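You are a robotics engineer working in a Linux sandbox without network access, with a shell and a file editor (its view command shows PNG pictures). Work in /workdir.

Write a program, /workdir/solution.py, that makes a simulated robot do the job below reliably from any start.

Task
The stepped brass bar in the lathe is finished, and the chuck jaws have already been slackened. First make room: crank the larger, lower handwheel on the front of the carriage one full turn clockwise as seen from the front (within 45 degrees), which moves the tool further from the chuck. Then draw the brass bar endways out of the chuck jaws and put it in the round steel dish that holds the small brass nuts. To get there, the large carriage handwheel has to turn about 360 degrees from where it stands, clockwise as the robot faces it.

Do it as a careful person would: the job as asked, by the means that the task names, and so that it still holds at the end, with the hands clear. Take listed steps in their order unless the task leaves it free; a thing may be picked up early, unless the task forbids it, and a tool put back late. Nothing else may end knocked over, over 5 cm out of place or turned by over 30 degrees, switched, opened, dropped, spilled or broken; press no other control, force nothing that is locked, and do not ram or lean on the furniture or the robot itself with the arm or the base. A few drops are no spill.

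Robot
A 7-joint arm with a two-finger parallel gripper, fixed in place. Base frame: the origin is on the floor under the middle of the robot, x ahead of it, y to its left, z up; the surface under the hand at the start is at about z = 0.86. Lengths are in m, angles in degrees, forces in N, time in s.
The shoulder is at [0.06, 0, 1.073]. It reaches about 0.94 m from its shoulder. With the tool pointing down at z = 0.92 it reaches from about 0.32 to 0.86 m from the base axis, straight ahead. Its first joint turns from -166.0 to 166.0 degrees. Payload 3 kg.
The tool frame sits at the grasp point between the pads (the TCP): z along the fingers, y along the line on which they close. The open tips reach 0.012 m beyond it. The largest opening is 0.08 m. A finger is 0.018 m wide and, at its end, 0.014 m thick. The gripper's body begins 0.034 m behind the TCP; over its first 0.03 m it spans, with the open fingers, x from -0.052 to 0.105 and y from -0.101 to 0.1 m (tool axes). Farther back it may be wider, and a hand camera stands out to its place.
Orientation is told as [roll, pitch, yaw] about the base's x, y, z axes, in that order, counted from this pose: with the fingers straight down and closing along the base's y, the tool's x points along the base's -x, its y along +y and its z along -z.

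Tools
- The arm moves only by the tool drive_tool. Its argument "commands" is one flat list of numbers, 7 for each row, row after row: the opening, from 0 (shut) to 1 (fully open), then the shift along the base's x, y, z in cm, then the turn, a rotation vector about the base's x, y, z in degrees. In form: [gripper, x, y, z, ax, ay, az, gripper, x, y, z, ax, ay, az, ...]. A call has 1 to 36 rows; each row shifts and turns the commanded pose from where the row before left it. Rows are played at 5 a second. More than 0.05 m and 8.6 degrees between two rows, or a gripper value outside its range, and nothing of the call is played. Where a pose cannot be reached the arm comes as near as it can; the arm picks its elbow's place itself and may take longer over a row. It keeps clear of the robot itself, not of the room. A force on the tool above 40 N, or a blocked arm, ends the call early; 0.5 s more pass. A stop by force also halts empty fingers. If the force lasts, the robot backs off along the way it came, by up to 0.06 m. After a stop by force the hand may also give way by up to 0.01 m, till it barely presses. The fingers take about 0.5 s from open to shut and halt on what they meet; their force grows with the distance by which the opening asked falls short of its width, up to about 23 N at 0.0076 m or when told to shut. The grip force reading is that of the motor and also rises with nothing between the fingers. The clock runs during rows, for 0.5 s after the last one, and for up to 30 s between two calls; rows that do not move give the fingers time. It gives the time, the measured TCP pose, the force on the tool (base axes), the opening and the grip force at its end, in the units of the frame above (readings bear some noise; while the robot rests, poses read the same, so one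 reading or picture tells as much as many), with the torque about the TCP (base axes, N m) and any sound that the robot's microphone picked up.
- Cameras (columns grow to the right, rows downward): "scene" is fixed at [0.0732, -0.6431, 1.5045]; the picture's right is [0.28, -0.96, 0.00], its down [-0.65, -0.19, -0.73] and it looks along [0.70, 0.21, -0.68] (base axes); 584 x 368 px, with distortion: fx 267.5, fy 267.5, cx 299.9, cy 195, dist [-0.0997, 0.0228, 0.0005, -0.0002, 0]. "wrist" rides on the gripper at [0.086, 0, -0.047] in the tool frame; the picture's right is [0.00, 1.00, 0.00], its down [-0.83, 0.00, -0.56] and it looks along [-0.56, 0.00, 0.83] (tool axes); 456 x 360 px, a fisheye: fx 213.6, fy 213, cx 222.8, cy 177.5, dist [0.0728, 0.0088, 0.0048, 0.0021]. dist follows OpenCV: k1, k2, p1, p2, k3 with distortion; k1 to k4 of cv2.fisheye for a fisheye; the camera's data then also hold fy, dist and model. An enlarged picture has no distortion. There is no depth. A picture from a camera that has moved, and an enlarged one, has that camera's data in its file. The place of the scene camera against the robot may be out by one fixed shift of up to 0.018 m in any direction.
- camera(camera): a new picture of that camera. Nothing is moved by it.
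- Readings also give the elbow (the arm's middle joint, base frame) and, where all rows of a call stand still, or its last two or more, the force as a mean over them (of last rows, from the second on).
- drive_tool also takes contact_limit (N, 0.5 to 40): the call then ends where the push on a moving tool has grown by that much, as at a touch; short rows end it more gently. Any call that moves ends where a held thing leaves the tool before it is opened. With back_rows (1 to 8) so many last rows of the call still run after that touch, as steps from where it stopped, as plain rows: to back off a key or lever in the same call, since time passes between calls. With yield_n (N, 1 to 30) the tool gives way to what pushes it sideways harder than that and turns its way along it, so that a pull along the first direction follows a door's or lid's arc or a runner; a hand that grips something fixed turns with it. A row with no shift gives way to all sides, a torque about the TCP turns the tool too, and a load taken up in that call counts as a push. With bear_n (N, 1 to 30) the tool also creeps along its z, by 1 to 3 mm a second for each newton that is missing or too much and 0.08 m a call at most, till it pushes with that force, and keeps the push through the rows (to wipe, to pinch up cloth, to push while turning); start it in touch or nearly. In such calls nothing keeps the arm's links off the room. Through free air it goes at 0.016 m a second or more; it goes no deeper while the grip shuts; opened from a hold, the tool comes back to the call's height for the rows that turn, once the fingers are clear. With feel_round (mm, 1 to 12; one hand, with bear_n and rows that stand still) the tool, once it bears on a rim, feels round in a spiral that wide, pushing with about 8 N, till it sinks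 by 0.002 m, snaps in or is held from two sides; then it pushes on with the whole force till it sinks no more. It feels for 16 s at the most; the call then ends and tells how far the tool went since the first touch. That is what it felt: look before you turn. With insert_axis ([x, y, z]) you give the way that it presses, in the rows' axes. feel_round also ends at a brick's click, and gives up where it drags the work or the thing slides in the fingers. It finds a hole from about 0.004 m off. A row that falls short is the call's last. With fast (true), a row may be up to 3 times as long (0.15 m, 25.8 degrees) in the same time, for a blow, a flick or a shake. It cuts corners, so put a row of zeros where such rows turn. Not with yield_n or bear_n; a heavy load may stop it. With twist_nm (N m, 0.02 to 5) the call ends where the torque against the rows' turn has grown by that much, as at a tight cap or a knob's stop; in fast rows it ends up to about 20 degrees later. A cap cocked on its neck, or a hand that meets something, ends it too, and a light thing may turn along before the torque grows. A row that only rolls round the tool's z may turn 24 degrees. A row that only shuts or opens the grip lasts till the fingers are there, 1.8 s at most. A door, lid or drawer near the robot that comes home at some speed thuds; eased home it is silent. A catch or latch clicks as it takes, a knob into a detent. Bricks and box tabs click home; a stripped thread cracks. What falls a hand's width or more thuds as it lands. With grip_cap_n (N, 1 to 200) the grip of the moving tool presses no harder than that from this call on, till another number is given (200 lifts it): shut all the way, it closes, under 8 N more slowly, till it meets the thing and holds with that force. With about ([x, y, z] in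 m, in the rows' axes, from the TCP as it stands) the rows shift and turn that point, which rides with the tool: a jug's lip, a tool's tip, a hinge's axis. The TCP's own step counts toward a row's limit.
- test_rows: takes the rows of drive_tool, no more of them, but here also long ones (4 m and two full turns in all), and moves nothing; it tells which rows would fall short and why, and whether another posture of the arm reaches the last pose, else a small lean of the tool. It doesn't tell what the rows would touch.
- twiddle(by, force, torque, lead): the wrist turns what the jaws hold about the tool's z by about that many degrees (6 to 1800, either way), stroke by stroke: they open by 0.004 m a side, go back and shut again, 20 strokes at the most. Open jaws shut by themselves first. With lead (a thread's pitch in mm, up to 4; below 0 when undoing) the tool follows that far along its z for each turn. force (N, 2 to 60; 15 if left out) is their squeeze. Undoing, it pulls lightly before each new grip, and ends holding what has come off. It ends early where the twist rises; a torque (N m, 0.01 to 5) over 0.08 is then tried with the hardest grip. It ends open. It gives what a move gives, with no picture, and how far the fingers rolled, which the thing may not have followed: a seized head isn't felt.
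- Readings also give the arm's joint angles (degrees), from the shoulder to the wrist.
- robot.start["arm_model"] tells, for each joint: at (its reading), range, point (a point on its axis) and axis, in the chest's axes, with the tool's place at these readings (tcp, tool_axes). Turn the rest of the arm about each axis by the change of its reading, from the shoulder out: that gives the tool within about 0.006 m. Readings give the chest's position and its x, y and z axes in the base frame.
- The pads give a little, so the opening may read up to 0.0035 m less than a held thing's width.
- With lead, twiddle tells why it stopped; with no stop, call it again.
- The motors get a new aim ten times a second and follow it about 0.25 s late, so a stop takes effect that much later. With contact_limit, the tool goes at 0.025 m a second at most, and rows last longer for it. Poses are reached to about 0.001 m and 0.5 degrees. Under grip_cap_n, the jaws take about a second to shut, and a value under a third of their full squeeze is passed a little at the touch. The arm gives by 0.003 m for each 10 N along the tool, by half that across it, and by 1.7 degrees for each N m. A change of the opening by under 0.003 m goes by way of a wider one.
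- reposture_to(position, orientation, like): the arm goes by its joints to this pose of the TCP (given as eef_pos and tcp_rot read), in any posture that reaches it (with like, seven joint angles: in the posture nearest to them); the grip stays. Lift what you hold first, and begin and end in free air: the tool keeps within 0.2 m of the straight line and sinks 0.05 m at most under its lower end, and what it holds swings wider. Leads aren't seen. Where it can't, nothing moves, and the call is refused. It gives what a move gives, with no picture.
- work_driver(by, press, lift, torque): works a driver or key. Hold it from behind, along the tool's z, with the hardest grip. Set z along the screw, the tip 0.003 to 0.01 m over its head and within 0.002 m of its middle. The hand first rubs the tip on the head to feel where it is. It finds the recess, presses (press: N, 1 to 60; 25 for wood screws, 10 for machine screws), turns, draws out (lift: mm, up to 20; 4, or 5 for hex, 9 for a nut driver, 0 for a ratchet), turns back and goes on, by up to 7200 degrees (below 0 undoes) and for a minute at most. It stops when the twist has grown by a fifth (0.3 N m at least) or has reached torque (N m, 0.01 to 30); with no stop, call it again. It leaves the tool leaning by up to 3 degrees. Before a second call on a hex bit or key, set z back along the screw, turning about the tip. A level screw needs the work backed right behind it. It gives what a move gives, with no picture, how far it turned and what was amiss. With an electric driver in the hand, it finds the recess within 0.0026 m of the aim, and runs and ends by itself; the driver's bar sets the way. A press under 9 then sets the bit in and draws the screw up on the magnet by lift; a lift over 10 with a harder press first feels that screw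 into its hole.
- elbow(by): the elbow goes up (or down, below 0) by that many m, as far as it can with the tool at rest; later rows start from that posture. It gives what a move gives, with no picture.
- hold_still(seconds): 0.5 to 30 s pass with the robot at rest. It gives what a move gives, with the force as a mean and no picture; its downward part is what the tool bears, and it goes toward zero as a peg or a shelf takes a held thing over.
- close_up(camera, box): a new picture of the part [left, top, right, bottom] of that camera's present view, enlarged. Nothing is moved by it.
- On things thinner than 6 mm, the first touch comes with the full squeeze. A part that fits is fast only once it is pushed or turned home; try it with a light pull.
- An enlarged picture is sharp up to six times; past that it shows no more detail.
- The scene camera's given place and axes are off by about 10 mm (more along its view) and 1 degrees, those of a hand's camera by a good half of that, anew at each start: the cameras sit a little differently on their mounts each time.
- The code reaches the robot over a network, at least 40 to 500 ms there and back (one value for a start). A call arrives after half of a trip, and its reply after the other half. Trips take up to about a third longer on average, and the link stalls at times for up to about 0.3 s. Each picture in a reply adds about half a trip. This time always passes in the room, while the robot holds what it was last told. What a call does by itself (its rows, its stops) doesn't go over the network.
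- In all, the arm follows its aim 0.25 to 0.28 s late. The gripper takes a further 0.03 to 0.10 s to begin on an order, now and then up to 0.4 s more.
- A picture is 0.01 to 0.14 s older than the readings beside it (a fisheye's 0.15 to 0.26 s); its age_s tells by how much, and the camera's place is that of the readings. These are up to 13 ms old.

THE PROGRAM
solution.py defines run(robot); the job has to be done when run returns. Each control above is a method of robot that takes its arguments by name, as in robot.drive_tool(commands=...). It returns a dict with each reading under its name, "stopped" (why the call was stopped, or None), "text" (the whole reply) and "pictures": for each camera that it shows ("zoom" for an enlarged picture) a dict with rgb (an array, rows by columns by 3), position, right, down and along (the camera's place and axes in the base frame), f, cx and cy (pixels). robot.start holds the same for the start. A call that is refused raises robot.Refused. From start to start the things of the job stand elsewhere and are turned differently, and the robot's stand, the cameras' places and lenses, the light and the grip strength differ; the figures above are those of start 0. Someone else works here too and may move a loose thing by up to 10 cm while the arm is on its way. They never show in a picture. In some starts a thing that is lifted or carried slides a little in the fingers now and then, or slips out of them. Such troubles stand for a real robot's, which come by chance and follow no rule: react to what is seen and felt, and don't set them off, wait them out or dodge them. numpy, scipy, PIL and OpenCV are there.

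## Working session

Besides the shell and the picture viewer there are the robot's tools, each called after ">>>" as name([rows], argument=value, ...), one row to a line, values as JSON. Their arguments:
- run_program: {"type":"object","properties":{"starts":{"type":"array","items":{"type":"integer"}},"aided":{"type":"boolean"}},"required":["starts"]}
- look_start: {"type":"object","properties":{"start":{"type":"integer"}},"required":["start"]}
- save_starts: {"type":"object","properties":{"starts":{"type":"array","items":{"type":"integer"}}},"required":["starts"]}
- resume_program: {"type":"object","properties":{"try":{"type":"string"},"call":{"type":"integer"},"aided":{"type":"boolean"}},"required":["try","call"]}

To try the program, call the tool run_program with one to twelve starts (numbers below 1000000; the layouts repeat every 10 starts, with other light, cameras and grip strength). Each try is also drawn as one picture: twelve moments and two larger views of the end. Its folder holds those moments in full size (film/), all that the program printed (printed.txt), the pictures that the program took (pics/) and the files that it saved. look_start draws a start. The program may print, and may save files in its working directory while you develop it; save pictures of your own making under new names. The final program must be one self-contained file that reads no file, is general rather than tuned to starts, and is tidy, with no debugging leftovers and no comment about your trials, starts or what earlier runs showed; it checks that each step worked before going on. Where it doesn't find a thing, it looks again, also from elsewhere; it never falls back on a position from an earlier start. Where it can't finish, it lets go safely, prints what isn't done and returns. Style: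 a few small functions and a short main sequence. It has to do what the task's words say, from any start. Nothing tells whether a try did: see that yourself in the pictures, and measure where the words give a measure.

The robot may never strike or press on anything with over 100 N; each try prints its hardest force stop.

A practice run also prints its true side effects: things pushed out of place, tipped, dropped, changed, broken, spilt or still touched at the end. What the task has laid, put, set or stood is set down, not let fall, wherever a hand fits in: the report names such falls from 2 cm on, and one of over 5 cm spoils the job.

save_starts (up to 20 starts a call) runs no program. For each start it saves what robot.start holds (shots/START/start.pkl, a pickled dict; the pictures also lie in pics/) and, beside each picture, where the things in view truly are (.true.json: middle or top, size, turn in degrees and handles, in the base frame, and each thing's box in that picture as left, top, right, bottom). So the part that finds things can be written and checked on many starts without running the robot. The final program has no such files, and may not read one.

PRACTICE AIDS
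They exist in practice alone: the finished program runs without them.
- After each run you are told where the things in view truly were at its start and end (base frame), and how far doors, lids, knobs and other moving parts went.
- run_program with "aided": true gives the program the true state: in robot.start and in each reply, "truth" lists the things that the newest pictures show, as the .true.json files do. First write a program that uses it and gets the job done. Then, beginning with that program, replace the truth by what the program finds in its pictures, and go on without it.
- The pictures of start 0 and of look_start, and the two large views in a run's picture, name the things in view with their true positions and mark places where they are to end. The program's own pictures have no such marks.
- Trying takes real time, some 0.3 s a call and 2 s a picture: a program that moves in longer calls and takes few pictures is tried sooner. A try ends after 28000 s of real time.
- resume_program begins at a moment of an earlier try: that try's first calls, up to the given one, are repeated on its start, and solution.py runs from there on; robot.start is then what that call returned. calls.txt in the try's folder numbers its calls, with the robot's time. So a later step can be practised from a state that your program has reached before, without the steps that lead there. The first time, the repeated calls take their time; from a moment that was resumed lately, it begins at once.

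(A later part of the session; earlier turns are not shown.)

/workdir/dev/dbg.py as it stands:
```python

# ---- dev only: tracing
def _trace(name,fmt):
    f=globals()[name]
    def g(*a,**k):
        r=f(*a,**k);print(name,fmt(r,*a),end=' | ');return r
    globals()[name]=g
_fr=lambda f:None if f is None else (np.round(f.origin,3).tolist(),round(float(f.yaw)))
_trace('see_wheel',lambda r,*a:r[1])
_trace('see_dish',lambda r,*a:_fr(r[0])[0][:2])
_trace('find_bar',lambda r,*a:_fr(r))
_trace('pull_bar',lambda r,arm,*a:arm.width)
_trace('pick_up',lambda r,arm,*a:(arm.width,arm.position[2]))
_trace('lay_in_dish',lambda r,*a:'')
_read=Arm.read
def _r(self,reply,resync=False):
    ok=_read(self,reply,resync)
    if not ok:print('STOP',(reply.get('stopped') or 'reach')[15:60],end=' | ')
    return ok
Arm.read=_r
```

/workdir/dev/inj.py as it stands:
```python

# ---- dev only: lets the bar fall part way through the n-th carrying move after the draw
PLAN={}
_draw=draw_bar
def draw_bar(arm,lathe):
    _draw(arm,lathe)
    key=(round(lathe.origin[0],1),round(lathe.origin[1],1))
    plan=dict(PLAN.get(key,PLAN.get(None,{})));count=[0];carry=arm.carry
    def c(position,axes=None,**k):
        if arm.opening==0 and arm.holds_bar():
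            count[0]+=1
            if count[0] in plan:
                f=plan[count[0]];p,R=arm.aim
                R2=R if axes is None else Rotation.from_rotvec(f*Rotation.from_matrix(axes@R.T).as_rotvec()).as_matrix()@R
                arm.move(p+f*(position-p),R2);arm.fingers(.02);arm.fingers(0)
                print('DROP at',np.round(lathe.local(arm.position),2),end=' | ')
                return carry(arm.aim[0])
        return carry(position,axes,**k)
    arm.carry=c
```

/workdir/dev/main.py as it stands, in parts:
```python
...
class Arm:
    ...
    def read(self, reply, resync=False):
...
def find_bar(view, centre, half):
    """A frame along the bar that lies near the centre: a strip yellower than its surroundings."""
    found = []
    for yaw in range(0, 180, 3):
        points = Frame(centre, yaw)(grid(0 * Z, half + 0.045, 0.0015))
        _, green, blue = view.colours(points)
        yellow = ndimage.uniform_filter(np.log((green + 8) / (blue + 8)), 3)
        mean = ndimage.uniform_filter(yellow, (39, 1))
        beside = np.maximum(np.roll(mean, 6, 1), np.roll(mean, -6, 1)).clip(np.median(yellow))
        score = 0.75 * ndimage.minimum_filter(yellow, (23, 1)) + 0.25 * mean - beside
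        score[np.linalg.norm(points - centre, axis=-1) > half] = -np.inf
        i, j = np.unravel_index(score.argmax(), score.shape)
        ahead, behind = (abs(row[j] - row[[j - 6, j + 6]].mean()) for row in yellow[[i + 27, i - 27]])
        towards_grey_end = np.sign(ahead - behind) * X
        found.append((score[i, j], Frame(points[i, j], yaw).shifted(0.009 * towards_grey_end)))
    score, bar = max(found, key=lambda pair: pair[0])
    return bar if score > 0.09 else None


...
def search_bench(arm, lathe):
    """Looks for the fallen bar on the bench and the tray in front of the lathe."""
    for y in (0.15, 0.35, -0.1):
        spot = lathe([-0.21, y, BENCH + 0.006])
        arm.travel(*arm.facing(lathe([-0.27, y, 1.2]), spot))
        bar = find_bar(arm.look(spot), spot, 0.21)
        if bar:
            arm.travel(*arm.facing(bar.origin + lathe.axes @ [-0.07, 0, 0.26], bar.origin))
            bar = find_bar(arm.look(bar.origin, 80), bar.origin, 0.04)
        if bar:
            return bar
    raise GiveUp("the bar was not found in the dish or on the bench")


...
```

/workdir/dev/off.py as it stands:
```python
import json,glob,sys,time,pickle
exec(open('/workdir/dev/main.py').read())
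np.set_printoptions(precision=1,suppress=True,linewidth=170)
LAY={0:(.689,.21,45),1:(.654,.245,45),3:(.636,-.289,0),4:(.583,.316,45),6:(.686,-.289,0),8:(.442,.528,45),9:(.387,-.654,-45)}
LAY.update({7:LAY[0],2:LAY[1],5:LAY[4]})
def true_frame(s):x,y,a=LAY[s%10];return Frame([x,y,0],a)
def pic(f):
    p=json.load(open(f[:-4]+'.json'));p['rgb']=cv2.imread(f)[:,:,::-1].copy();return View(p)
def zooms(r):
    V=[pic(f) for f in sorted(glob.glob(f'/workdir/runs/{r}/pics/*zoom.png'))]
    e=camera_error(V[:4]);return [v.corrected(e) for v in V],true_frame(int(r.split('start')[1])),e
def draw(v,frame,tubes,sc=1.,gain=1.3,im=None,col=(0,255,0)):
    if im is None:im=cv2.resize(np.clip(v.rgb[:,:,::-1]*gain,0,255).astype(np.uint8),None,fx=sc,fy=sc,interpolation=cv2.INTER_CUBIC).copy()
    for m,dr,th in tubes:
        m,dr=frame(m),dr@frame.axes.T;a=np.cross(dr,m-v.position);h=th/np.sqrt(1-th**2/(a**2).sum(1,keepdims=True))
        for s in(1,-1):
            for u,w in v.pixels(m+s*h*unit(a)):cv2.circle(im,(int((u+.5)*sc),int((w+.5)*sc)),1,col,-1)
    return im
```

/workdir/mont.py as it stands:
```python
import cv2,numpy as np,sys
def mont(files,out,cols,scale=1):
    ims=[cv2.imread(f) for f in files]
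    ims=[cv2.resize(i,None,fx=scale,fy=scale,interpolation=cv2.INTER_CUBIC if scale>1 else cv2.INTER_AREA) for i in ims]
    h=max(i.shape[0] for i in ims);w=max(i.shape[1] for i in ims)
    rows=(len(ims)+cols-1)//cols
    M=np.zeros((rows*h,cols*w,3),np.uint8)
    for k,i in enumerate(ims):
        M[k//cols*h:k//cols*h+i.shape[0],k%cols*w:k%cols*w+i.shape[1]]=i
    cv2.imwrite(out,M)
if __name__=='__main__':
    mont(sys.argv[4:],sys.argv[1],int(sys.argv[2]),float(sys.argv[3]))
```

```bash
cd /workdir && sed -i 's/(yellow, (23, 1))/(yellow, (27, 1))/' dev/main.py && python3 dev/t10.py | grep -v "^01[689]" && (cat dev/main.py dev/dbg.py dev/inj.py; echo "PLAN={None:{3:.2},(.6,-.3):{2:1.},(.7,-.3):{3:.1},(.4,-.7):{3:.1},(.4,.5):{3:.1}}") > solution.py
```

```text
021_start30 far 0.04 155 | far 0.05 183 | near 0.00 57
022_start31 far 0.23 5 | far 0.04 251 | near 0.29 5 | far 0.30 3 | far 0.05 341 | near 0.24 1 | far 0.26 5 | far 0.05 261 | near 0.34 11 | far 0.16 4 | far 0.17 9 | near 0.29 3
023_start44 far 0.05 262 | far 0.26 3 | near 0.36 16

028_start41 0.17 [174.3 572.3] 45 | 0.30 [372.8 256.7] 171 | 0.30 [374.5 252.4] 174 | 0.23 [172.5 572.1] 45 | 0.20 [171.4 406. ] 48 | 0.41 [129.  351.3] 60
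028_start43 0.08 [ 635. -307.] 78 | 0.00 [ 882.3 -366.2] 0 | 0.00 [ 802.  -237.2] 51 | 0.24 [560.6 -64.8] 96 | 0.10 [526.  -37.8] 54 | 0.33 [561.2 -66.2] 93
028_start49 0.16 [ 727.8 -186.9] 144 | 0.09 [ 720.4 -179.8] 132 | 0.69 [ 770.3 -161.2] 114 | 0.21 [ 460.7 -243.8] 177 | 0.21 [ 451.6 -239.6] 171 | 0.04 [ 117.2 -700.6] 42
```

>>> run_program(starts=[49,48,46,44])

```text
start 49: the program ran to its end; ended at 230 s after 125 calls; force stops 0; side effects: brass blank was dropped, not set down; stepped brass bar was let fall 21 cm into its place; picture: runs/029_start49/film.png
truly, at the start (base frame, m): large carriage handwheel middle [0.373, -0.64, 0.92], turned to 1890.0 degrees (shut 0.0, open 360.0); stepped brass bar middle [0.624, -0.592, 1.051], turned -45.0 degrees; steel parts dish middle [0.519, -0.173, 0.881], turned 12.0 degrees; tool post lever middle [0.419, -0.673, 1.101], turned to 0.0 degrees (shut 0.0, open 90.0); cross slide handwheel middle [0.338, -0.626, 0.998], turned to 0.0 degrees (shut 0.0, open 360.0); swarf-covered tool holder middle [0.476, -0.67, 1.073], turned -135.0 degrees; direction switch middle [0.628, -0.394, 0.985], turned to 45.0 degrees (shut -45.0, open 45.0); chuck jaw middle [0.61, -0.574, 1.045], slid to 0.0008 (shut -0.001, open 0.009); chuck jaw middle [0.63, -0.594, 1.075], slid to 0.0008 (shut -0.001, open 0.009); top slide middle [0.423, -0.703, 1.038], slid to -0.0 (shut -0.008, open 0.03); lathe chuck middle [0.652, -0.564, 1.052], turned to -0.0 degrees (shut 0.0, open 360.0); speed dial middle [0.682, -0.34, 0.987], turned to 40.0 degrees (shut -120.0, open 120.0)
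truly, at the end (base frame, m): large carriage handwheel middle [0.359, -0.654, 0.92], turned to 2251.6 degrees (shut 0.0, open 360.0); stepped brass bar middle [0.28, -0.355, 0.864], turned -25.0 degrees; steel parts dish middle [0.519, -0.173, 0.881], turned 12.0 degrees; cross slide handwheel middle [0.324, -0.64, 0.998], turned to 0.2 degrees (shut 0.0, open 360.0); tool post lever middle [0.405, -0.688, 1.101], turned to 0.0 degrees (shut 0.0, open 90.0); small top slide handwheel middle [0.33, -0.796, 1.033], turned to 0.0 degrees (shut 0.0, open 360.0); top slide middle [0.409, -0.718, 1.038], slid to -0.0 (shut -0.008, open 0.03); feed lever middle [0.299, -0.718, 0.93], turned to 0.1 degrees (shut 0.0, open 50.0); cross slide middle [0.413, -0.733, 1.004], slid to 0.0 (shut -0.02, open 0.012); tailstock clamp lever middle [0.264, -0.879, 1.043], turned to 0.0 degrees (shut 0.0, open 60.0); tailstock quill middle [0.385, -0.832, 1.052], slid to 0.0 (shut 0.0, open 0.036); lathe carriage middle [0.426, -0.76, 0.967], slid to 0.1251 (shut -0.024, open 0.13); tailstock middle [0.31, -0.91, 1.002], slid to -0.04 (shut -0.04, open 0.14)
truly, parts that move: large carriage handwheel turns from 0 (shut) to 360 (open) degrees: 1890 at the start, 1889.1 to 2251.6 on the way, 2251.6 at the end; tool post lever turns from 0 (shut) to 90 (open) degrees: 0 at the start, 0 to 0 on the way, 0 at the end; cross slide handwheel turns from 0 (shut) to 360 (open) degrees: 0 at the start, 0 to 0.2 on the way, 0.2 at the end; direction switch turns from -45 (shut) to 45 (open) degrees: 45 at the start, 45 to 45 on the way, 45 at the end; chuck jaw slides from -1 (shut) to 9 (open) mm: 0.8 at the start, 0.8 to 0.8 on the way, 0.8 at the end; top slide slides from -8 (shut) to 30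 (open) mm: -0 at the start, -0 to -0 on the way, -0 at the end; lathe chuck turns from 0 (shut) to 360 (open) degrees: -0 at the start, -0 to -0 on the way, 0 at the end; speed dial turns from -120 (shut) to 120 (open) degrees: 40 at the start, 40 to 40 on the way, 40 at the end
see_wheel 0 | see_wheel 2 | pull_bar 0.0069 | pull_bar 0.007 | DROP at [-0.16  0.15  1.11] | see_dish [0.52, -0.173] | find_bar None | find_bar None | find_bar None | find_bar None | Not done: lay the bar in the dish. Reason: the bar was not found in the dish or on the bench.

start 48: the program ran to its end; ended at 213 s after 122 calls; force stops 0; side effects: brass blank was dropped, not set down; stepped brass bar was let fall 24 cm into its place; picture: runs/029_start48/film.png
truly, at the start (base frame, m): large carriage handwheel middle [0.428, 0.514, 0.92], turned to 1890.0 degrees (shut 0.0, open 360.0); stepped brass bar middle [0.379, 0.766, 1.051], turned 45.0 degrees; steel parts dish middle [0.15, 0.481, 0.881], turned 69.0 degrees; tool post lever middle [0.461, 0.561, 1.101], turned to 0.0 degrees (shut 0.0, open 90.0); cross slide handwheel middle [0.414, 0.48, 0.998], turned to 0.0 degrees (shut 0.0, open 360.0); swarf-covered tool holder middle [0.458, 0.618, 1.073], turned -45.0 degrees; direction switch middle [0.182, 0.769, 0.985], turned to 45.0 degrees (shut -45.0, open 45.0); chuck jaw middle [0.362, 0.752, 1.045], slid to 0.0008 (shut -0.001, open 0.009)
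truly, at the end (base frame, m): large carriage handwheel middle [0.442, 0.5, 0.92], turned to 2251.2 degrees (shut 0.0, open 360.0); stepped brass bar middle [0.232, 0.599, 0.864], turned 45.0 degrees; steel parts dish middle [0.15, 0.481, 0.881], turned 69.0 degrees; direction switch middle [0.182, 0.769, 0.985], turned to 45.0 degrees (shut -45.0, open 45.0); chuck jaw middle [0.362, 0.751, 1.045], slid to 0.0009 (shut -0.001, open 0.009); chuck jaw middle [0.382, 0.771, 1.075], slid to 0.0009 (shut -0.001, open 0.009); lathe chuck middle [0.351, 0.793, 1.052], turned to -0.0 degrees (shut 0.0, open 360.0); swarf-covered tool holder middle [0.472, 0.604, 1.073], turned -45.0 degrees; red stop button middle [0.18, 0.771, 0.932], slid to -0.0 (shut 0.0, open 0.005); tool post lever middle [0.475, 0.546, 1.101], turned to 0.0 degrees (shut 0.0, open 90.0); speed dial middle [0.128, 0.824, 0.987], turned to 40.0 degrees (shut -120.0, open 120.0); spare union nut middle [0.159, 0.505, 0.878], turned 69.0 degrees; spare union nut middle [0.176, 0.48, 0.878], turned 161.0 degrees; cross slide handwheel middle [0.428, 0.465, 0.998], turned to 0.2 degrees (shut 0.0, open 360.0); spare union nut middle [0.13, 0.497, 0.878], turned 92.0 degrees; black rubber mat middle [0.258, 0.896, 1.127], turned -45.0 degrees
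truly, parts that move: large carriage handwheel turns from 0 (shut) to 360 (open) degrees: 1890 at the start, 1887.4 to 2251.2 on the way, 2251.2 at the end; tool post lever turns from 0 (shut) to 90 (open) degrees: 0 at the start, 0 to 0 on the way, 0 at the end; cross slide handwheel turns from 0 (shut) to 360 (open) degrees: 0 at the start, 0 to 0.2 on the way, 0.2 at the end; direction switch turns from -45 (shut) to 45 (open) degrees: 45 at the start, 45 to 45 on the way, 45 at the end; chuck jaw slides from -1 (shut) to 9 (open) mm: 0.8 at the start, 0.8 to 0.9 on the way, 0.9 at the end; lathe chuck turns from 0 (shut) to 360 (open) degrees: -0 at the start, -0 to -0 on the way, -0 at the end; top slide slides from -8 (shut) to 30 (open) mm: -0 at the start, -0 to -0 on the way, -0 at the end; red stop button slides from 0 (shut) to 5 (open) mm: -0 at the start, -0 to -0 on the way, -0 at the end
see_wheel 0 | see_wheel 0 | pull_bar 0.0071 | pull_bar 0.0069 | DROP at [-0.16  0.16  1.11] | see_dish [0.15, 0.48] | find_bar None | find_bar ([0.216, 0.611, 0.867], 135) | find_bar ([0.217, 0.612, 0.867], 135) | Not done: lay the bar in the dish. Reason: the bar has fallen where the hand has no room.

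start 46: the program ran to its end; ended at 198 s after 128 calls; force stops 0; side effects: brass blank was dropped, not set down; stepped brass bar was let fall 22 cm into its place; picture: runs/029_start46/film.png
truly, at the start (base frame, m): large carriage handwheel middle [0.666, -0.289, 0.92], turned to 1890.0 degrees (shut 0.0, open 360.0); stepped brass bar middle [0.81, -0.077, 1.051], turned 0.0 degrees; steel parts dish middle [0.385, 0.002, 0.881], turned -20.0 degrees; spare union nut middle [0.401, 0.022, 0.878], turned 3.0 degrees; spare union nut middle [0.37, 0.023, 0.878], turned 26.0 degrees; spare union nut middle [0.409, -0.007, 0.878], turned -20.0 degrees; spare union nut middle [0.36, -0.005, 0.878], turned 49.0 degrees; spare union nut middle [0.384, -0.024, 0.878], turned 72.0 degrees; direction switch middle [0.672, 0.065, 0.985], turned to 45.0 degrees (shut -45.0, open 45.0); speed dial middle [0.673, 0.142, 0.987], turned to 40.0 degrees (shut -120.0, open 120.0); red stop button middle [0.673, 0.068, 0.932], slid to -0.0 (shut 0.0, open 0.005); green start button middle [0.674, 0.148, 0.932], slid to -0.0 (shut 0.0, open 0.005); black rubber mat middle [0.816, 0.101, 1.127], turned -90.0 degrees; chuck jaw middle [0.788, -0.075, 1.045], slid to 0.0008 (shut -0.001, open 0.009); lathe chuck middle [0.809, -0.038, 1.052], turned to -0.0 degrees (shut 0.0, open 360.0)
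truly, at the end (base frame, m): large carriage handwheel middle [0.666, -0.309, 0.92], turned to 2251.2 degrees (shut 0.0, open 360.0); stepped brass bar middle [0.416, -0.068, 0.864], turned 125.0 degrees; steel parts dish middle [0.385, 0.002, 0.881], turned -20.0 degrees; cross slide handwheel middle [0.632, -0.324, 0.998], turned to 0.2 degrees (shut 0.0, open 360.0); tool post lever middle [0.723, -0.3, 1.101], turned to 0.0 degrees (shut 0.0, open 90.0); small top slide handwheel middle [0.746, -0.43, 1.033], turned to 0.0 degrees (shut 0.0, open 360.0); top slide middle [0.746, -0.318, 1.038], slid to -0.0 (shut -0.008, open 0.03); feed lever middle [0.669, -0.397, 0.93], turned to 0.1 degrees (shut 0.0, open 50.0); swarf-covered tool holder middle [0.76, -0.257, 1.073], turned -90.0 degrees; cross slide middle [0.76, -0.326, 1.004], slid to 0.0 (shut -0.02, open 0.012); tailstock quill middle [0.81, -0.416, 1.052], slid to 0.0 (shut 0.0, open 0.036); lathe carriage middle [0.789, -0.336, 0.967], slid to 0.1251 (shut -0.024, open 0.13); tailstock middle [0.813, -0.525, 1.002], slid to -0.04 (shut -0.04, open 0.14)
truly, parts that move: large carriage handwheel turns from 0 (shut) to 360 (open) degrees: 1890 at the start, 1888.1 to 2251.2 on the way, 2251.2 at the end; direction switch turns from -45 (shut) to 45 (open) degrees: 45 at the start, 45 to 45 on the way, 45 at the end; speed dial turns from -120 (shut) to 120 (open) degrees: 40 at the start, 40 to 40 on the way, 40 at the end; red stop button slides from 0 (shut) to 5 (open) mm: -0 at the start, -0 to -0 on the way, -0 at the end; green start button slides from 0 (shut) to 5 (open) mm: -0 at the start, -0 to -0 on the way, -0 at the end; chuck jaw slides from -1 (shut) to 9 (open) mm: 0.8 at the start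, 0.8 to 0.9 on the way, 0.9 at the end; lathe chuck turns from 0 (shut) to 360 (open) degrees: -0 at the start, -0.1 to -0 on the way, -0.1 at the end; tool post lever turns from 0 (shut) to 90 (open) degrees: 0 at the start, 0 to 0 on the way, 0 at the end
see_wheel 0 | see_wheel 2 | pull_bar 0.0072 | pull_bar 0.0072 | DROP at [-0.16  0.16  1.11] | see_dish [0.386, 0.002] | find_bar None | find_bar ([0.428, -0.061, 0.866], 33) | find_bar None | find_bar None | find_bar None | Not done: lay the bar in the dish. Reason: the bar was not found in the dish or on the bench.

start 44: the program ran to its end; ended at 166 s after 117 calls; force stops 0; side effects: brass blank was dropped, not set down; stepped brass bar was let fall 21 cm into its place; picture: runs/029_start44/film.png
truly, at the start (base frame, m): large carriage handwheel middle [0.569, 0.302, 0.92], turned to 1890.0 degrees (shut 0.0, open 360.0); stepped brass bar middle [0.521, 0.553, 1.051], turned 45.0 degrees; steel parts dish middle [0.243, 0.255, 0.881], turned -143.0 degrees; tool post lever middle [0.603, 0.349, 1.101], turned to 0.0 degrees (shut 0.0, open 90.0); cross slide handwheel middle [0.555, 0.268, 0.998], turned to 0.0 degrees (shut 0.0, open 360.0); top slide middle [0.633, 0.352, 1.038], slid to -0.0 (shut -0.008, open 0.03); swarf-covered tool holder middle [0.599, 0.406, 1.073], turned -45.0 degrees; small top slide handwheel middle [0.711, 0.273, 1.033], turned to 0.0 degrees (shut 0.0, open 360.0); cross slide middle [0.648, 0.357, 1.004], slid to 0.0 (shut -0.02, open 0.012); feed lever middle [0.633, 0.243, 0.93], turned to 0.0 degrees (shut 0.0, open 50.0); tailstock quill middle [0.761, 0.314, 1.052], slid to 0.0 (shut 0.0, open 0.036); lathe carriage middle [0.675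, 0.37, 0.967], slid to 0.105 (shut -0.024, open 0.13); tailstock clamp lever middle [0.808, 0.193, 1.043], turned to 0.0 degrees (shut 0.0, open 60.0); chuck jaw middle [0.504, 0.539, 1.045], slid to 0.0008 (shut -0.001, open 0.009); chuck jaw middle [0.523, 0.559, 1.075], slid to 0.0008 (shut -0.001, open 0.009); spare union nut middle [0.269, 0.256, 0.878], turned -97.0 degrees
truly, at the end (base frame, m): large carriage handwheel middle [0.584, 0.288, 0.92], turned to 2253.6 degrees (shut 0.0, open 360.0); stepped brass bar middle [0.217, 0.229, 0.878], turned -35.0 degrees; steel parts dish middle [0.243, 0.255, 0.881], turned -143.0 degrees; spare union nut middle [0.273, 0.261, 0.878], turned -95.0 degrees; spare union nut middle [0.25, 0.28, 0.878], turned -74.0 degrees; spare union nut middle [0.258, 0.248, 0.878], turned -143.0 degrees; spare union nut middle [0.221, 0.27, 0.878], turned -51.0 degrees; spare union nut middle [0.222, 0.242, 0.878], turned -146.0 degrees; direction switch middle [0.323, 0.557, 0.985], turned to 45.0 degrees (shut -45.0, open 45.0); cross slide handwheel middle [0.57, 0.253, 0.998], turned to 0.2 degrees (shut 0.0, open 360.0); red stop button middle [0.321, 0.559, 0.932], slid to -0.0 (shut 0.0, open 0.005); speed dial middle [0.269, 0.611, 0.987], turned to 40.0 degrees (shut -120.0, open 120.0); chuck jaw middle [0.504, 0.539, 1.045], slid to 0.0008 (shut -0.001, open 0.009); swarf-covered tool holder middle [0.613, 0.391, 1.073], turned -45.0 degrees; tool post lever middle [0.617, 0.334, 1.101], turned to 0.0 degrees (shut 0.0, open 90.0); green start button middle [0.266, 0.616, 0.932], slid to -0.0 (shut 0.0, open 0.005)
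truly, parts that move: large carriage handwheel turns from 0 (shut) to 360 (open) degrees: 1890 at the start, 1890 to 2253.6 on the way, 2253.6 at the end; tool post lever turns from 0 (shut) to 90 (open) degrees: 0 at the start, 0 to 0 on the way, 0 at the end; cross slide handwheel turns from 0 (shut) to 360 (open) degrees: 0 at the start, 0 to 0.2 on the way, 0.2 at the end; top slide slides from -8 (shut) to 30 (open) mm: -0 at the start, -0 to -0 on the way, -0 at the end; small top slide handwheel turns from 0 (shut) to 360 (open) degrees: 0 at the start, 0 to 0 on the way, 0 at the end; cross slide slides from -20 (shut) to 12 (open) mm: 0 at the start, 0 to 0 on the way, 0 at the end; feed lever turns from 0 (shut) to 50 (open) degrees: 0 at the start, 0 to 0.1 on the way, 0.1 at the end; tailstock quill slides from 0 (shut) to 36 (open) mm: 0 at the start, 0 to 0 on the way, 0 at the end
see_wheel 0 | see_wheel 4 | pull_bar 0.0068 | pull_bar 0.007 | DROP at [-0.17  0.17  1.11] | see_dish [0.241, 0.256] | find_bar ([0.205, 0.25, 0.877], 126) |
```

```bash
cd /workdir && python3 mont.py /tmp/a.png 4 0.75 $(ls runs/029_start49/pics/*zoom.png | tail -3 | head -2) $(ls runs/029_start48/pics/*zoom.png | tail -2) $(ls runs/029_start46/pics/*zoom.png | tail -4 | head -3) $(ls runs/029_start44/pics/*zoom.png | tail -1)
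```

```text
(no output)
```

View /tmp/a.png

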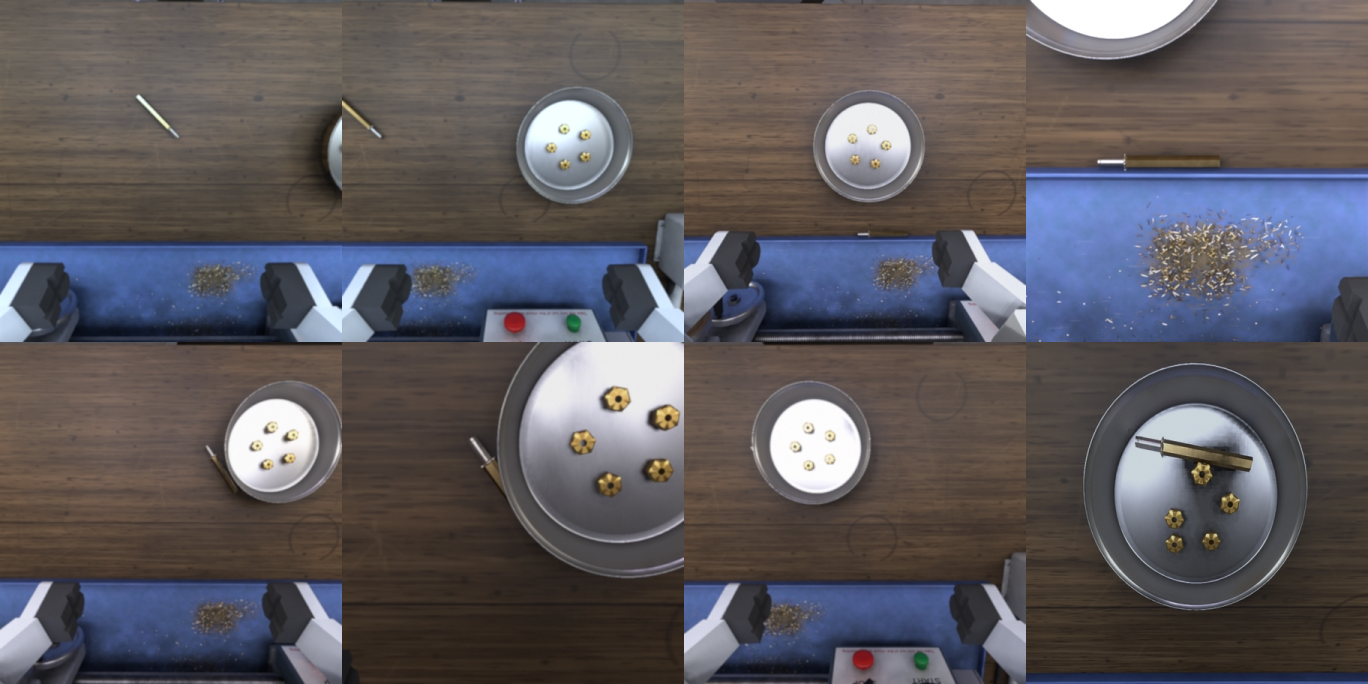

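```bash
cd /workdir && python3 - <<'EOF'
s=open('dev/main.py').read()
def rep(a,b):
    global s
    assert s.count(a)==1,(a,s.count(a))
    s=s.replace(a,b)
rep("for y in (0.15, 0.35, -0.1):","for y in (0.15, 0.35, 0.05, 0.25, -0.1):")
rep("lathe.axes @ [-0.07, 0, 0.26]","lathe.axes @ [-0.09, 0, 0.25]")
rep('''"""Looks for the fallen bar on the bench and the tray in front of the lathe."""''','''"""Looks for the fallen bar on the bench and the tray. The views overlap because of glare."""''')
open('dev/main.py','w').write(s)
EOF
wc dev/main.py; sed -n '/^def locate_lathe/,$p' dev/main.py
```

```text
  686  3741 31443 dev/main.py
def locate_lathe(arm):
    """Looks around from above until the lathe is seen."""
    views = [arm.camera]
    edge, lathe = find_tray_edge(views), find_lathe(views)
    directions = ([edge.yaw] if edge else []) + [0, 50, 100, 0, -50, -100]
    arm.travel(np.r_[arm.position[:2], max(arm.position[2], 1.28)])
    while lathe is None:
        if not directions:
            raise GiveUp("the lathe was not found")
        heading = turn(Z, directions.pop(0))
        arm.travel(heading @ [0.42, 0, 1.3], heading @ DOWN)
        views.append(arm.look())
        lathe = find_lathe(views)
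    return lathe


def survey(arm, lathe):
    """Calibrates the hand camera on views of the bench, and finds the lathe more exactly."""
    views = []
    for place in (lathe, lathe.shifted([0.03, 0.08, 0.02])):
        for eye, target, roll in (([-0.25, 0.2, 1.25], [-0.08, 0.2, BENCH], 0),
                                  ([-0.27, 0.05, 1.2], [-0.08, 0.1, BENCH], 60),
                                  ([-0.18, 0.15, 1.2], [-0.06, 0.1, BENCH], -60),
                                  ([-0.32, 0.1, 1.1], [-0.03, 0.05, 0.9], 0)):
            arm.travel(*arm.facing(place(eye), place(target), roll))
            views.append(arm.look(place(target)))
        error = camera_error(views)
        if error is not None:
            arm.camera_error = error
            return find_lathe([view.corrected(error) for view in views]) or lathe
    raise GiveUp("the hand camera could not be calibrated")


def level_hand(lathe, dip, heading, lean=0):
    """Fingers towards the lathe's front with the camera on top, headed as the wrist's range allows."""
    heading = max(heading, wrapped(bearing(lathe.origin) - lathe.yaw) + 17)
    return (lathe.axes @ turn(Z, heading) @ turn(Y, dip) @ turn(X, -lean)
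            @ turn(Y, -90) @ turn(Z, 180) @ DOWN)


def see_wheel(arm, carriage, reach):
    """The carriage's frame and the handle's angle, from the front of the large wheel."""
    rims = [ring(WHEEL, X, 0.0365, 0.004), ring(SMALL_WHEEL, X, 0.026, 0.004)]
    for places in (((-0.19, -0.11, 0.94), (-0.19, -0.03, 0.94)), ((-0.2, -0.13, 0.96), (-0.18, -0.05, 0.96))):
        views = []
        for place, heading in zip(places, (30, 10)):
            arm.travel(carriage(place), level_hand(carriage, 10, heading))
            views.append(arm.look(carriage([-0.03, 0, 0.945]), 90))
        found, strength = fit_outline(views, carriage, rims, reach)
        if strength > 0.09:
            return found, handle_angle(views, found)
        reach = np.maximum(reach, 0.016)
    raise GiveUp("the carriage handwheel was not found")


def crank_pose(lathe, start, angle, middle):
    """The tool's pose on the handle at this angle, within the stroke that passes `middle`."""
    def posture(at):
        return [np.interp(at, CRANK_POSTURES[:, 0], column, period=360) for column in CRANK_POSTURES.T[1:]]
    dip, lean, _, x, z = posture(angle)
    axes = level_hand(lathe, dip, posture(middle)[2], lean)
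    rolled = 0.0055 * np.radians(angle - middle) * np.sin(np.radians(middle))
    handle = lathe(handle_spot(angle) - TRAVEL_PER_TURN * (angle - start) / 360 * Y)
    return handle - axes @ [x + rolled, 0, z], axes


def clear_of_handle(lathe, position, axes):
    """The pose from which the open fingers slide onto the handle."""
    return position - 0.075 * unit(lathe.axes @ X + axes[2, 2] * Z), axes


def work_handle(arm, lathe, start, angle):
    """Turns the wheel on to one turn past its start. The handle doesn't revolve, hence short strokes."""
    stops = np.linspace(angle, start + 360, int(np.ceil((start + 360 - angle) / 30)) + 1)
    arm.fingers(0.028)
    first = crank_pose(lathe, start, angle, stops[:2].mean())
    if arm.move(*clear_of_handle(lathe, *first)) and arm.move(*first, contact_limit=6):
        for begin, end in zip(stops, stops[1:]):
            poses = [crank_pose(lathe, start, at, (begin + end) / 2) for at in np.linspace(begin, end + 3, 8)]
            if not arm.move(*poses[0]):
                break
            arm.fingers(0, grip_cap_n=6)
            going = 0.010 < arm.width < 0.025 and arm.follow(poses[1:]) and np.linalg.norm(arm.force) < 15
            arm.fingers(0.028)
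            if not going:
                break
    arm.move(*clear_of_handle(lathe, *arm.aim), step=0.015)


def crank(arm, lathe):
    """Cranks the large wheel one turn clockwise; returns the lathe's exact frame."""
    arm.travel(lathe([-0.2, 0.05, 1.25]), lathe.axes @ DOWN)
    arm.reposture(lathe([-0.15, 0, 1.12]), level_hand(lathe, 20, 25),
                  [bearing(lathe.origin) + 10, 10, -25, 135, 130, 60, 38])
    lathe, start = see_wheel(arm, lathe, [0.007, 0.008, 0.004])
    turned = 0
    for _ in range(8):
        work_handle(arm, lathe, start, start + turned)
        carriage, angle = see_wheel(arm, lathe.shifted(-TRAVEL_PER_TURN / 2 * Y), [0.002, 0.016, 0.002])
        by_travel = -360 * lathe.local(carriage.origin)[1] / TRAVEL_PER_TURN
        turned = by_travel + wrapped(angle - start - by_travel)
        if turned > 340:
            break
    arm.travel(lathe([-0.17, 0, 1.15]), level_hand(lathe, 20, 25))
    if abs(turned - 360) > 40:
        raise GiveUp(f"the handwheel has turned {turned:.0f} degrees")
    return lathe


def hand_over_chuck(lathe, lean, tilt):
    """Fingers down and closing across the bar, the camera on the chuck's side."""
    return lathe.axes @ turn(Y, -tilt) @ turn(X, lean) @ turn(Z, -90) @ DOWN


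def see_bar_tip(arm, lathe):
    """A frame at the tip of the bar in the chuck."""
    bar = [rod(0.0015 * Y, 0.0165 * Y, 0.003), ring(-0.0005 * Y, Y, 0.003)]
    chuck = [rod((CHUCK_FACE + 0.003) * Y, (CHUCK_FACE + 0.028) * Y, 0.055, 30), ring(CHUCK_FACE * Y, Y, 0.055)]
    guess = lathe.shifted(BAR_TIP)
    for reach, back in ((0.004, 0.0425), (0.012, 0.06)):
        views = []
        for x, tilt in ((-0.144, 45), (-0.039, 16)):
            arm.travel(guess([x, -back, 0.14]), hand_over_chuck(lathe, 5, tilt))
            views.append(arm.look(guess(0.0275 * Y), 70))
        tip, _ = fit_outline(views, guess, bar + chuck, [reach, reach, 0])
        if fit_outline(views, tip, bar, [0.001] * 3)[1] > 0.11:
            return tip
    raise GiveUp("the bar was not found in the chuck")


def pull_bar(arm, grip, goal):
    """Grips the bar and pulls it to the goal, giving way to side loads where it catches."""
    arm.fingers(0.022)
    if not any(arm.move(grip, contact_limit=5) for _ in range(2)):
        raise GiveUp("the fingers met something on their way to the bar")
    arm.fingers(0, grip_cap_n=200)
    for _ in range(8):
        give = np.clip(0.0004 * arm.force @ arm.axes[:, 1], -0.002, 0.002) * arm.axes[:, 1]
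        goal = goal + give
        arm.carry(arm.aim[0] + give)
        if arm.carry(goal, contact_limit=20):
            return
    arm.move(grip, contact_limit=20)
    arm.fingers(0.022)
    raise GiveUp("the bar is stuck in the chuck")


def draw_bar(arm, lathe):
    """Draws the bar part way by its free end, then all the way with a grip at its middle."""
    direction, axes = bearing(lathe(BAR_TIP)), hand_over_chuck(lathe, 10, 16)
    arm.reposture(lathe([-0.05, 0.1, 1.25]), axes, [direction, 10, 0, 95, 5, 65, direction - lathe.yaw + 85])
    for _ in range(3):
        arm.fingers(0.03)
        grip = see_bar_tip(arm, lathe).shifted(0.0135 * Y - 0.005 * axes[:, 2] @ lathe.axes)
        arm.travel(grip.origin - 0.05 * axes[:, 2], axes)
        with suppress(Dropped):
            pull_bar(arm, grip.origin, grip(-0.026 * Y))
            break
    else:
        raise GiveUp("the fingers got no hold on the bar")
    pull_bar(arm, grip.origin, grip(-0.046 * Y))


def withdraw(arm, lathe):
    """Takes the hand straight up, then out in front of the lathe."""
    x, y, _ = lathe.local(arm.aim[0])
    for place in (lathe([x, y, 1.105]), lathe([min(x, -0.15), y, 1.105])):
        if not any(arm.carry(place) or not arm.stopped for _ in range(2)):
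            raise GiveUp("the hand could not be withdrawn")


def dish_rim():
    return [ring(DISH_RIM * Z, Z, DISH_RADIUS, 0.0008)]


def see_dish(arm, lathe):
    """The dish's frame and a close view of it."""
    offsets = np.array(list(product(np.arange(-0.44, -0.145, 0.005), np.arange(-0.3, 0.3, 0.005), [0])))
    for y in (0.3, 0.1, 0.45, -0.1):
        arm.carry(lathe([-0.26, y, 1.14]), lathe.axes @ DOWN)
        strength = outline_strength([arm.look()], lathe.shifted(y * Y), dish_rim(), offsets, 0.005)
        dish = lathe.shifted(y * Y + offsets[strength.argmax()])
        arm.carry(dish([0.045, 0, 1.045]))
        view = arm.look(dish(NUT_TOP * Z), 110)
        dish, strength = fit_outline([view], dish, dish_rim(), [0.01, 0.01, 0])
        if strength > 0.09 and 200 < len(brass_spots(view, dish)) < 2000:
            return dish, view
    raise GiveUp("the dish with the nuts was not found")


def release_pose(arm, dish, nuts):
    """The tool's pose that lays the bar beside the nuts, with the fingertips just above them."""
    poses = []
    for yaw, side, lean in product(range(-100, 101, 4), (-1, 1), (0, 10, 20)):
        chord = Frame(dish.origin, bearing(dish.origin) + yaw)
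        taken = (side * chord.local(nuts)[:, 1]).max()
        distance = np.clip(taken + 0.01, 0.025, 0.039)
        position = chord([0, side * distance, NUT_TOP + 0.002 + FINGERTIP + 0.0001 * lean])
        merit = min(distance - taken, 0.0095) - taken / 4 - lean / 5000 + np.hypot(*position[:2]) / 200
        poses.append((merit, position, chord.axes @ turn(Y, lean) @ DOWN))
    for _, position, axes in sorted(poses, key=lambda pose: -pose[0]):
        if arm.reaches([(position + 0.05 * Z, axes), (position, axes)]):
            return position, axes
    raise GiveUp("the dish is out of reach")


def lay_in_dish(arm, lathe):
    """Lowers the bar into the dish, after a last look that the dish still stands there."""
    for touch in (3, 5, 7, 9, 11):
        withdraw(arm, lathe)
        dish, view = see_dish(arm, lathe)
        position, axes = release_pose(arm, dish, brass_spots(view, dish))
        if not arm.carry(position + 0.05 * Z, axes):
            continue
        again, strength = fit_outline([arm.look(dish(NUT_TOP * Z))], dish, dish_rim(), [0.008, 0.008, 0])
        if strength > 0.08 and np.linalg.norm(again.origin - dish.origin) < 0.005:
            if not arm.carry(position, contact_limit=touch):
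                arm.carry(arm.aim[0] + 0.002 * Z)
            if arm.position[2] < position[2] + 0.01:
                arm.fingers(0.014)
                arm.travel(arm.aim[0] + 0.04 * Z, step=0.01)
                return
    raise GiveUp("the bar could not be lowered into the dish")


def search_bench(arm, lathe):
    """Looks for the fallen bar on the bench and the tray. The views overlap because of glare."""
    for y in (0.15, 0.35, 0.05, 0.25, -0.1):
        spot = lathe([-0.21, y, BENCH + 0.006])
        arm.travel(*arm.facing(lathe([-0.27, y, 1.2]), spot))
        bar = find_bar(arm.look(spot), spot, 0.21)
        if bar:
            arm.travel(*arm.facing(bar.origin + lathe.axes @ [-0.09, 0, 0.25], bar.origin))
            bar = find_bar(arm.look(bar.origin, 80), bar.origin, 0.04)
        if bar:
            return bar
    raise GiveUp("the bar was not found in the dish or on the bench")


def has_room(lathe, dish, position, axes):
    """Whether the hand, lowered here, keeps off the dish and the lathe's carriage, bed and headstock."""
    fingers = [*product((-0.012, 0.012), (-0.036, 0, 0.036), [0])]
    body = [*product((-0.03, 0.03), (-0.1, 0, 0.1), [0]), (-0.055, 0, 0), (0.12, 0, 0)]
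    from_dish = np.linalg.norm(dish.local(position + np.array(fingers) @ axes.T)[:, :2], axis=1)
    x, y, _ = lathe.local(position + np.array(body) @ axes.T).T
    front = np.interp(y, [0.05, 0.07, 0.25, 0.27, 0.54, 0.56], [-0.1, 0, 0, -0.045, -0.045, -0.16])
    return from_dish.min() > DISH_RADIUS + 0.002 and (x < front).all()


def pick_up(arm, lathe, dish, bar):
    """Grips the bar where it lies on the bench or on the tray, as near its middle as there is room."""
    floor = BENCH + (0.002 if lathe.local(bar.origin)[0] > TRAY_FRONT else 0)
    outward = bearing(bar.origin)
    yaws = sorted(wrapped(bar.yaw - outward + np.array([0, 180])), key=abs)
    for slide, yaw in product((0, 0.01, -0.01, 0.02, -0.02), yaws):
        grip, axes = np.r_[bar(slide * X)[:2], floor + 0.002 + FINGERTIP], turn(Z, outward + yaw) @ DOWN
        above = np.r_[grip[:2], arm.aim[0][2]]
        if abs(yaw) < 130 and has_room(lathe, dish, grip, axes) and arm.reaches([(above, axes), (grip, axes)]):
            arm.fingers(0.024)
            arm.travel(above, axes)
            arm.travel(grip + 0.06 * Z)
            arm.move(grip, contact_limit=3)
            arm.fingers(0)
            return
    raise GiveUp("the bar has fallen where the hand has no room")


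def deliver(arm, lathe):
    """Lays the bar in the dish and sees that it lies there; a fallen bar is picked up again."""
    for _ in range(5):
        with suppress(Dropped):
            lay_in_dish(arm, lathe)
        arm.fingers(FULL_OPENING)
        withdraw(arm, lathe)
        dish, view = see_dish(arm, lathe)
        bar = find_bar(view, dish((NUT_TOP - 0.005) * Z), 0.06) or search_bench(arm, lathe)
        if np.linalg.norm(dish.local(bar.origin)[:2]) < DISH_RADIUS - 0.01:
            return
        pick_up(arm, lathe, dish, bar)
    raise GiveUp("the bar did not stay in the fingers")


def let_go(arm, lathe):
    """Sets a held bar down on the free bench, opens the fingers and lifts the hand."""
    if arm.holds_bar():
        with suppress(GiveUp):
            withdraw(arm, lathe)
            arm.travel(lathe([-0.21, 0.02, 1.0]), lathe.axes @ DOWN)
            arm.move(lathe([-0.21, 0.02, BENCH + 0.004 + FINGERTIP]), contact_limit=3)
    arm.fingers(0.03)
    arm.move(arm.aim[0] + 0.08 * Z, contact_limit=5)


def run(robot):
    arm, lathe = Arm(robot), None
    to_do = ["crank the handwheel one turn", "draw the bar out of the chuck", "lay the bar in the dish"]
    try:
        lathe = crank(arm, survey(arm, locate_lathe(arm)))
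        to_do.pop(0)
        draw_bar(arm, lathe)
        to_do.pop(0)
        deliver(arm, lathe)
    except (GiveUp, robot.Refused) as trouble:
        let_go(arm, lathe)
        print(f"Not done: {'; '.join(to_do)}. Reason: {trouble}.")
```

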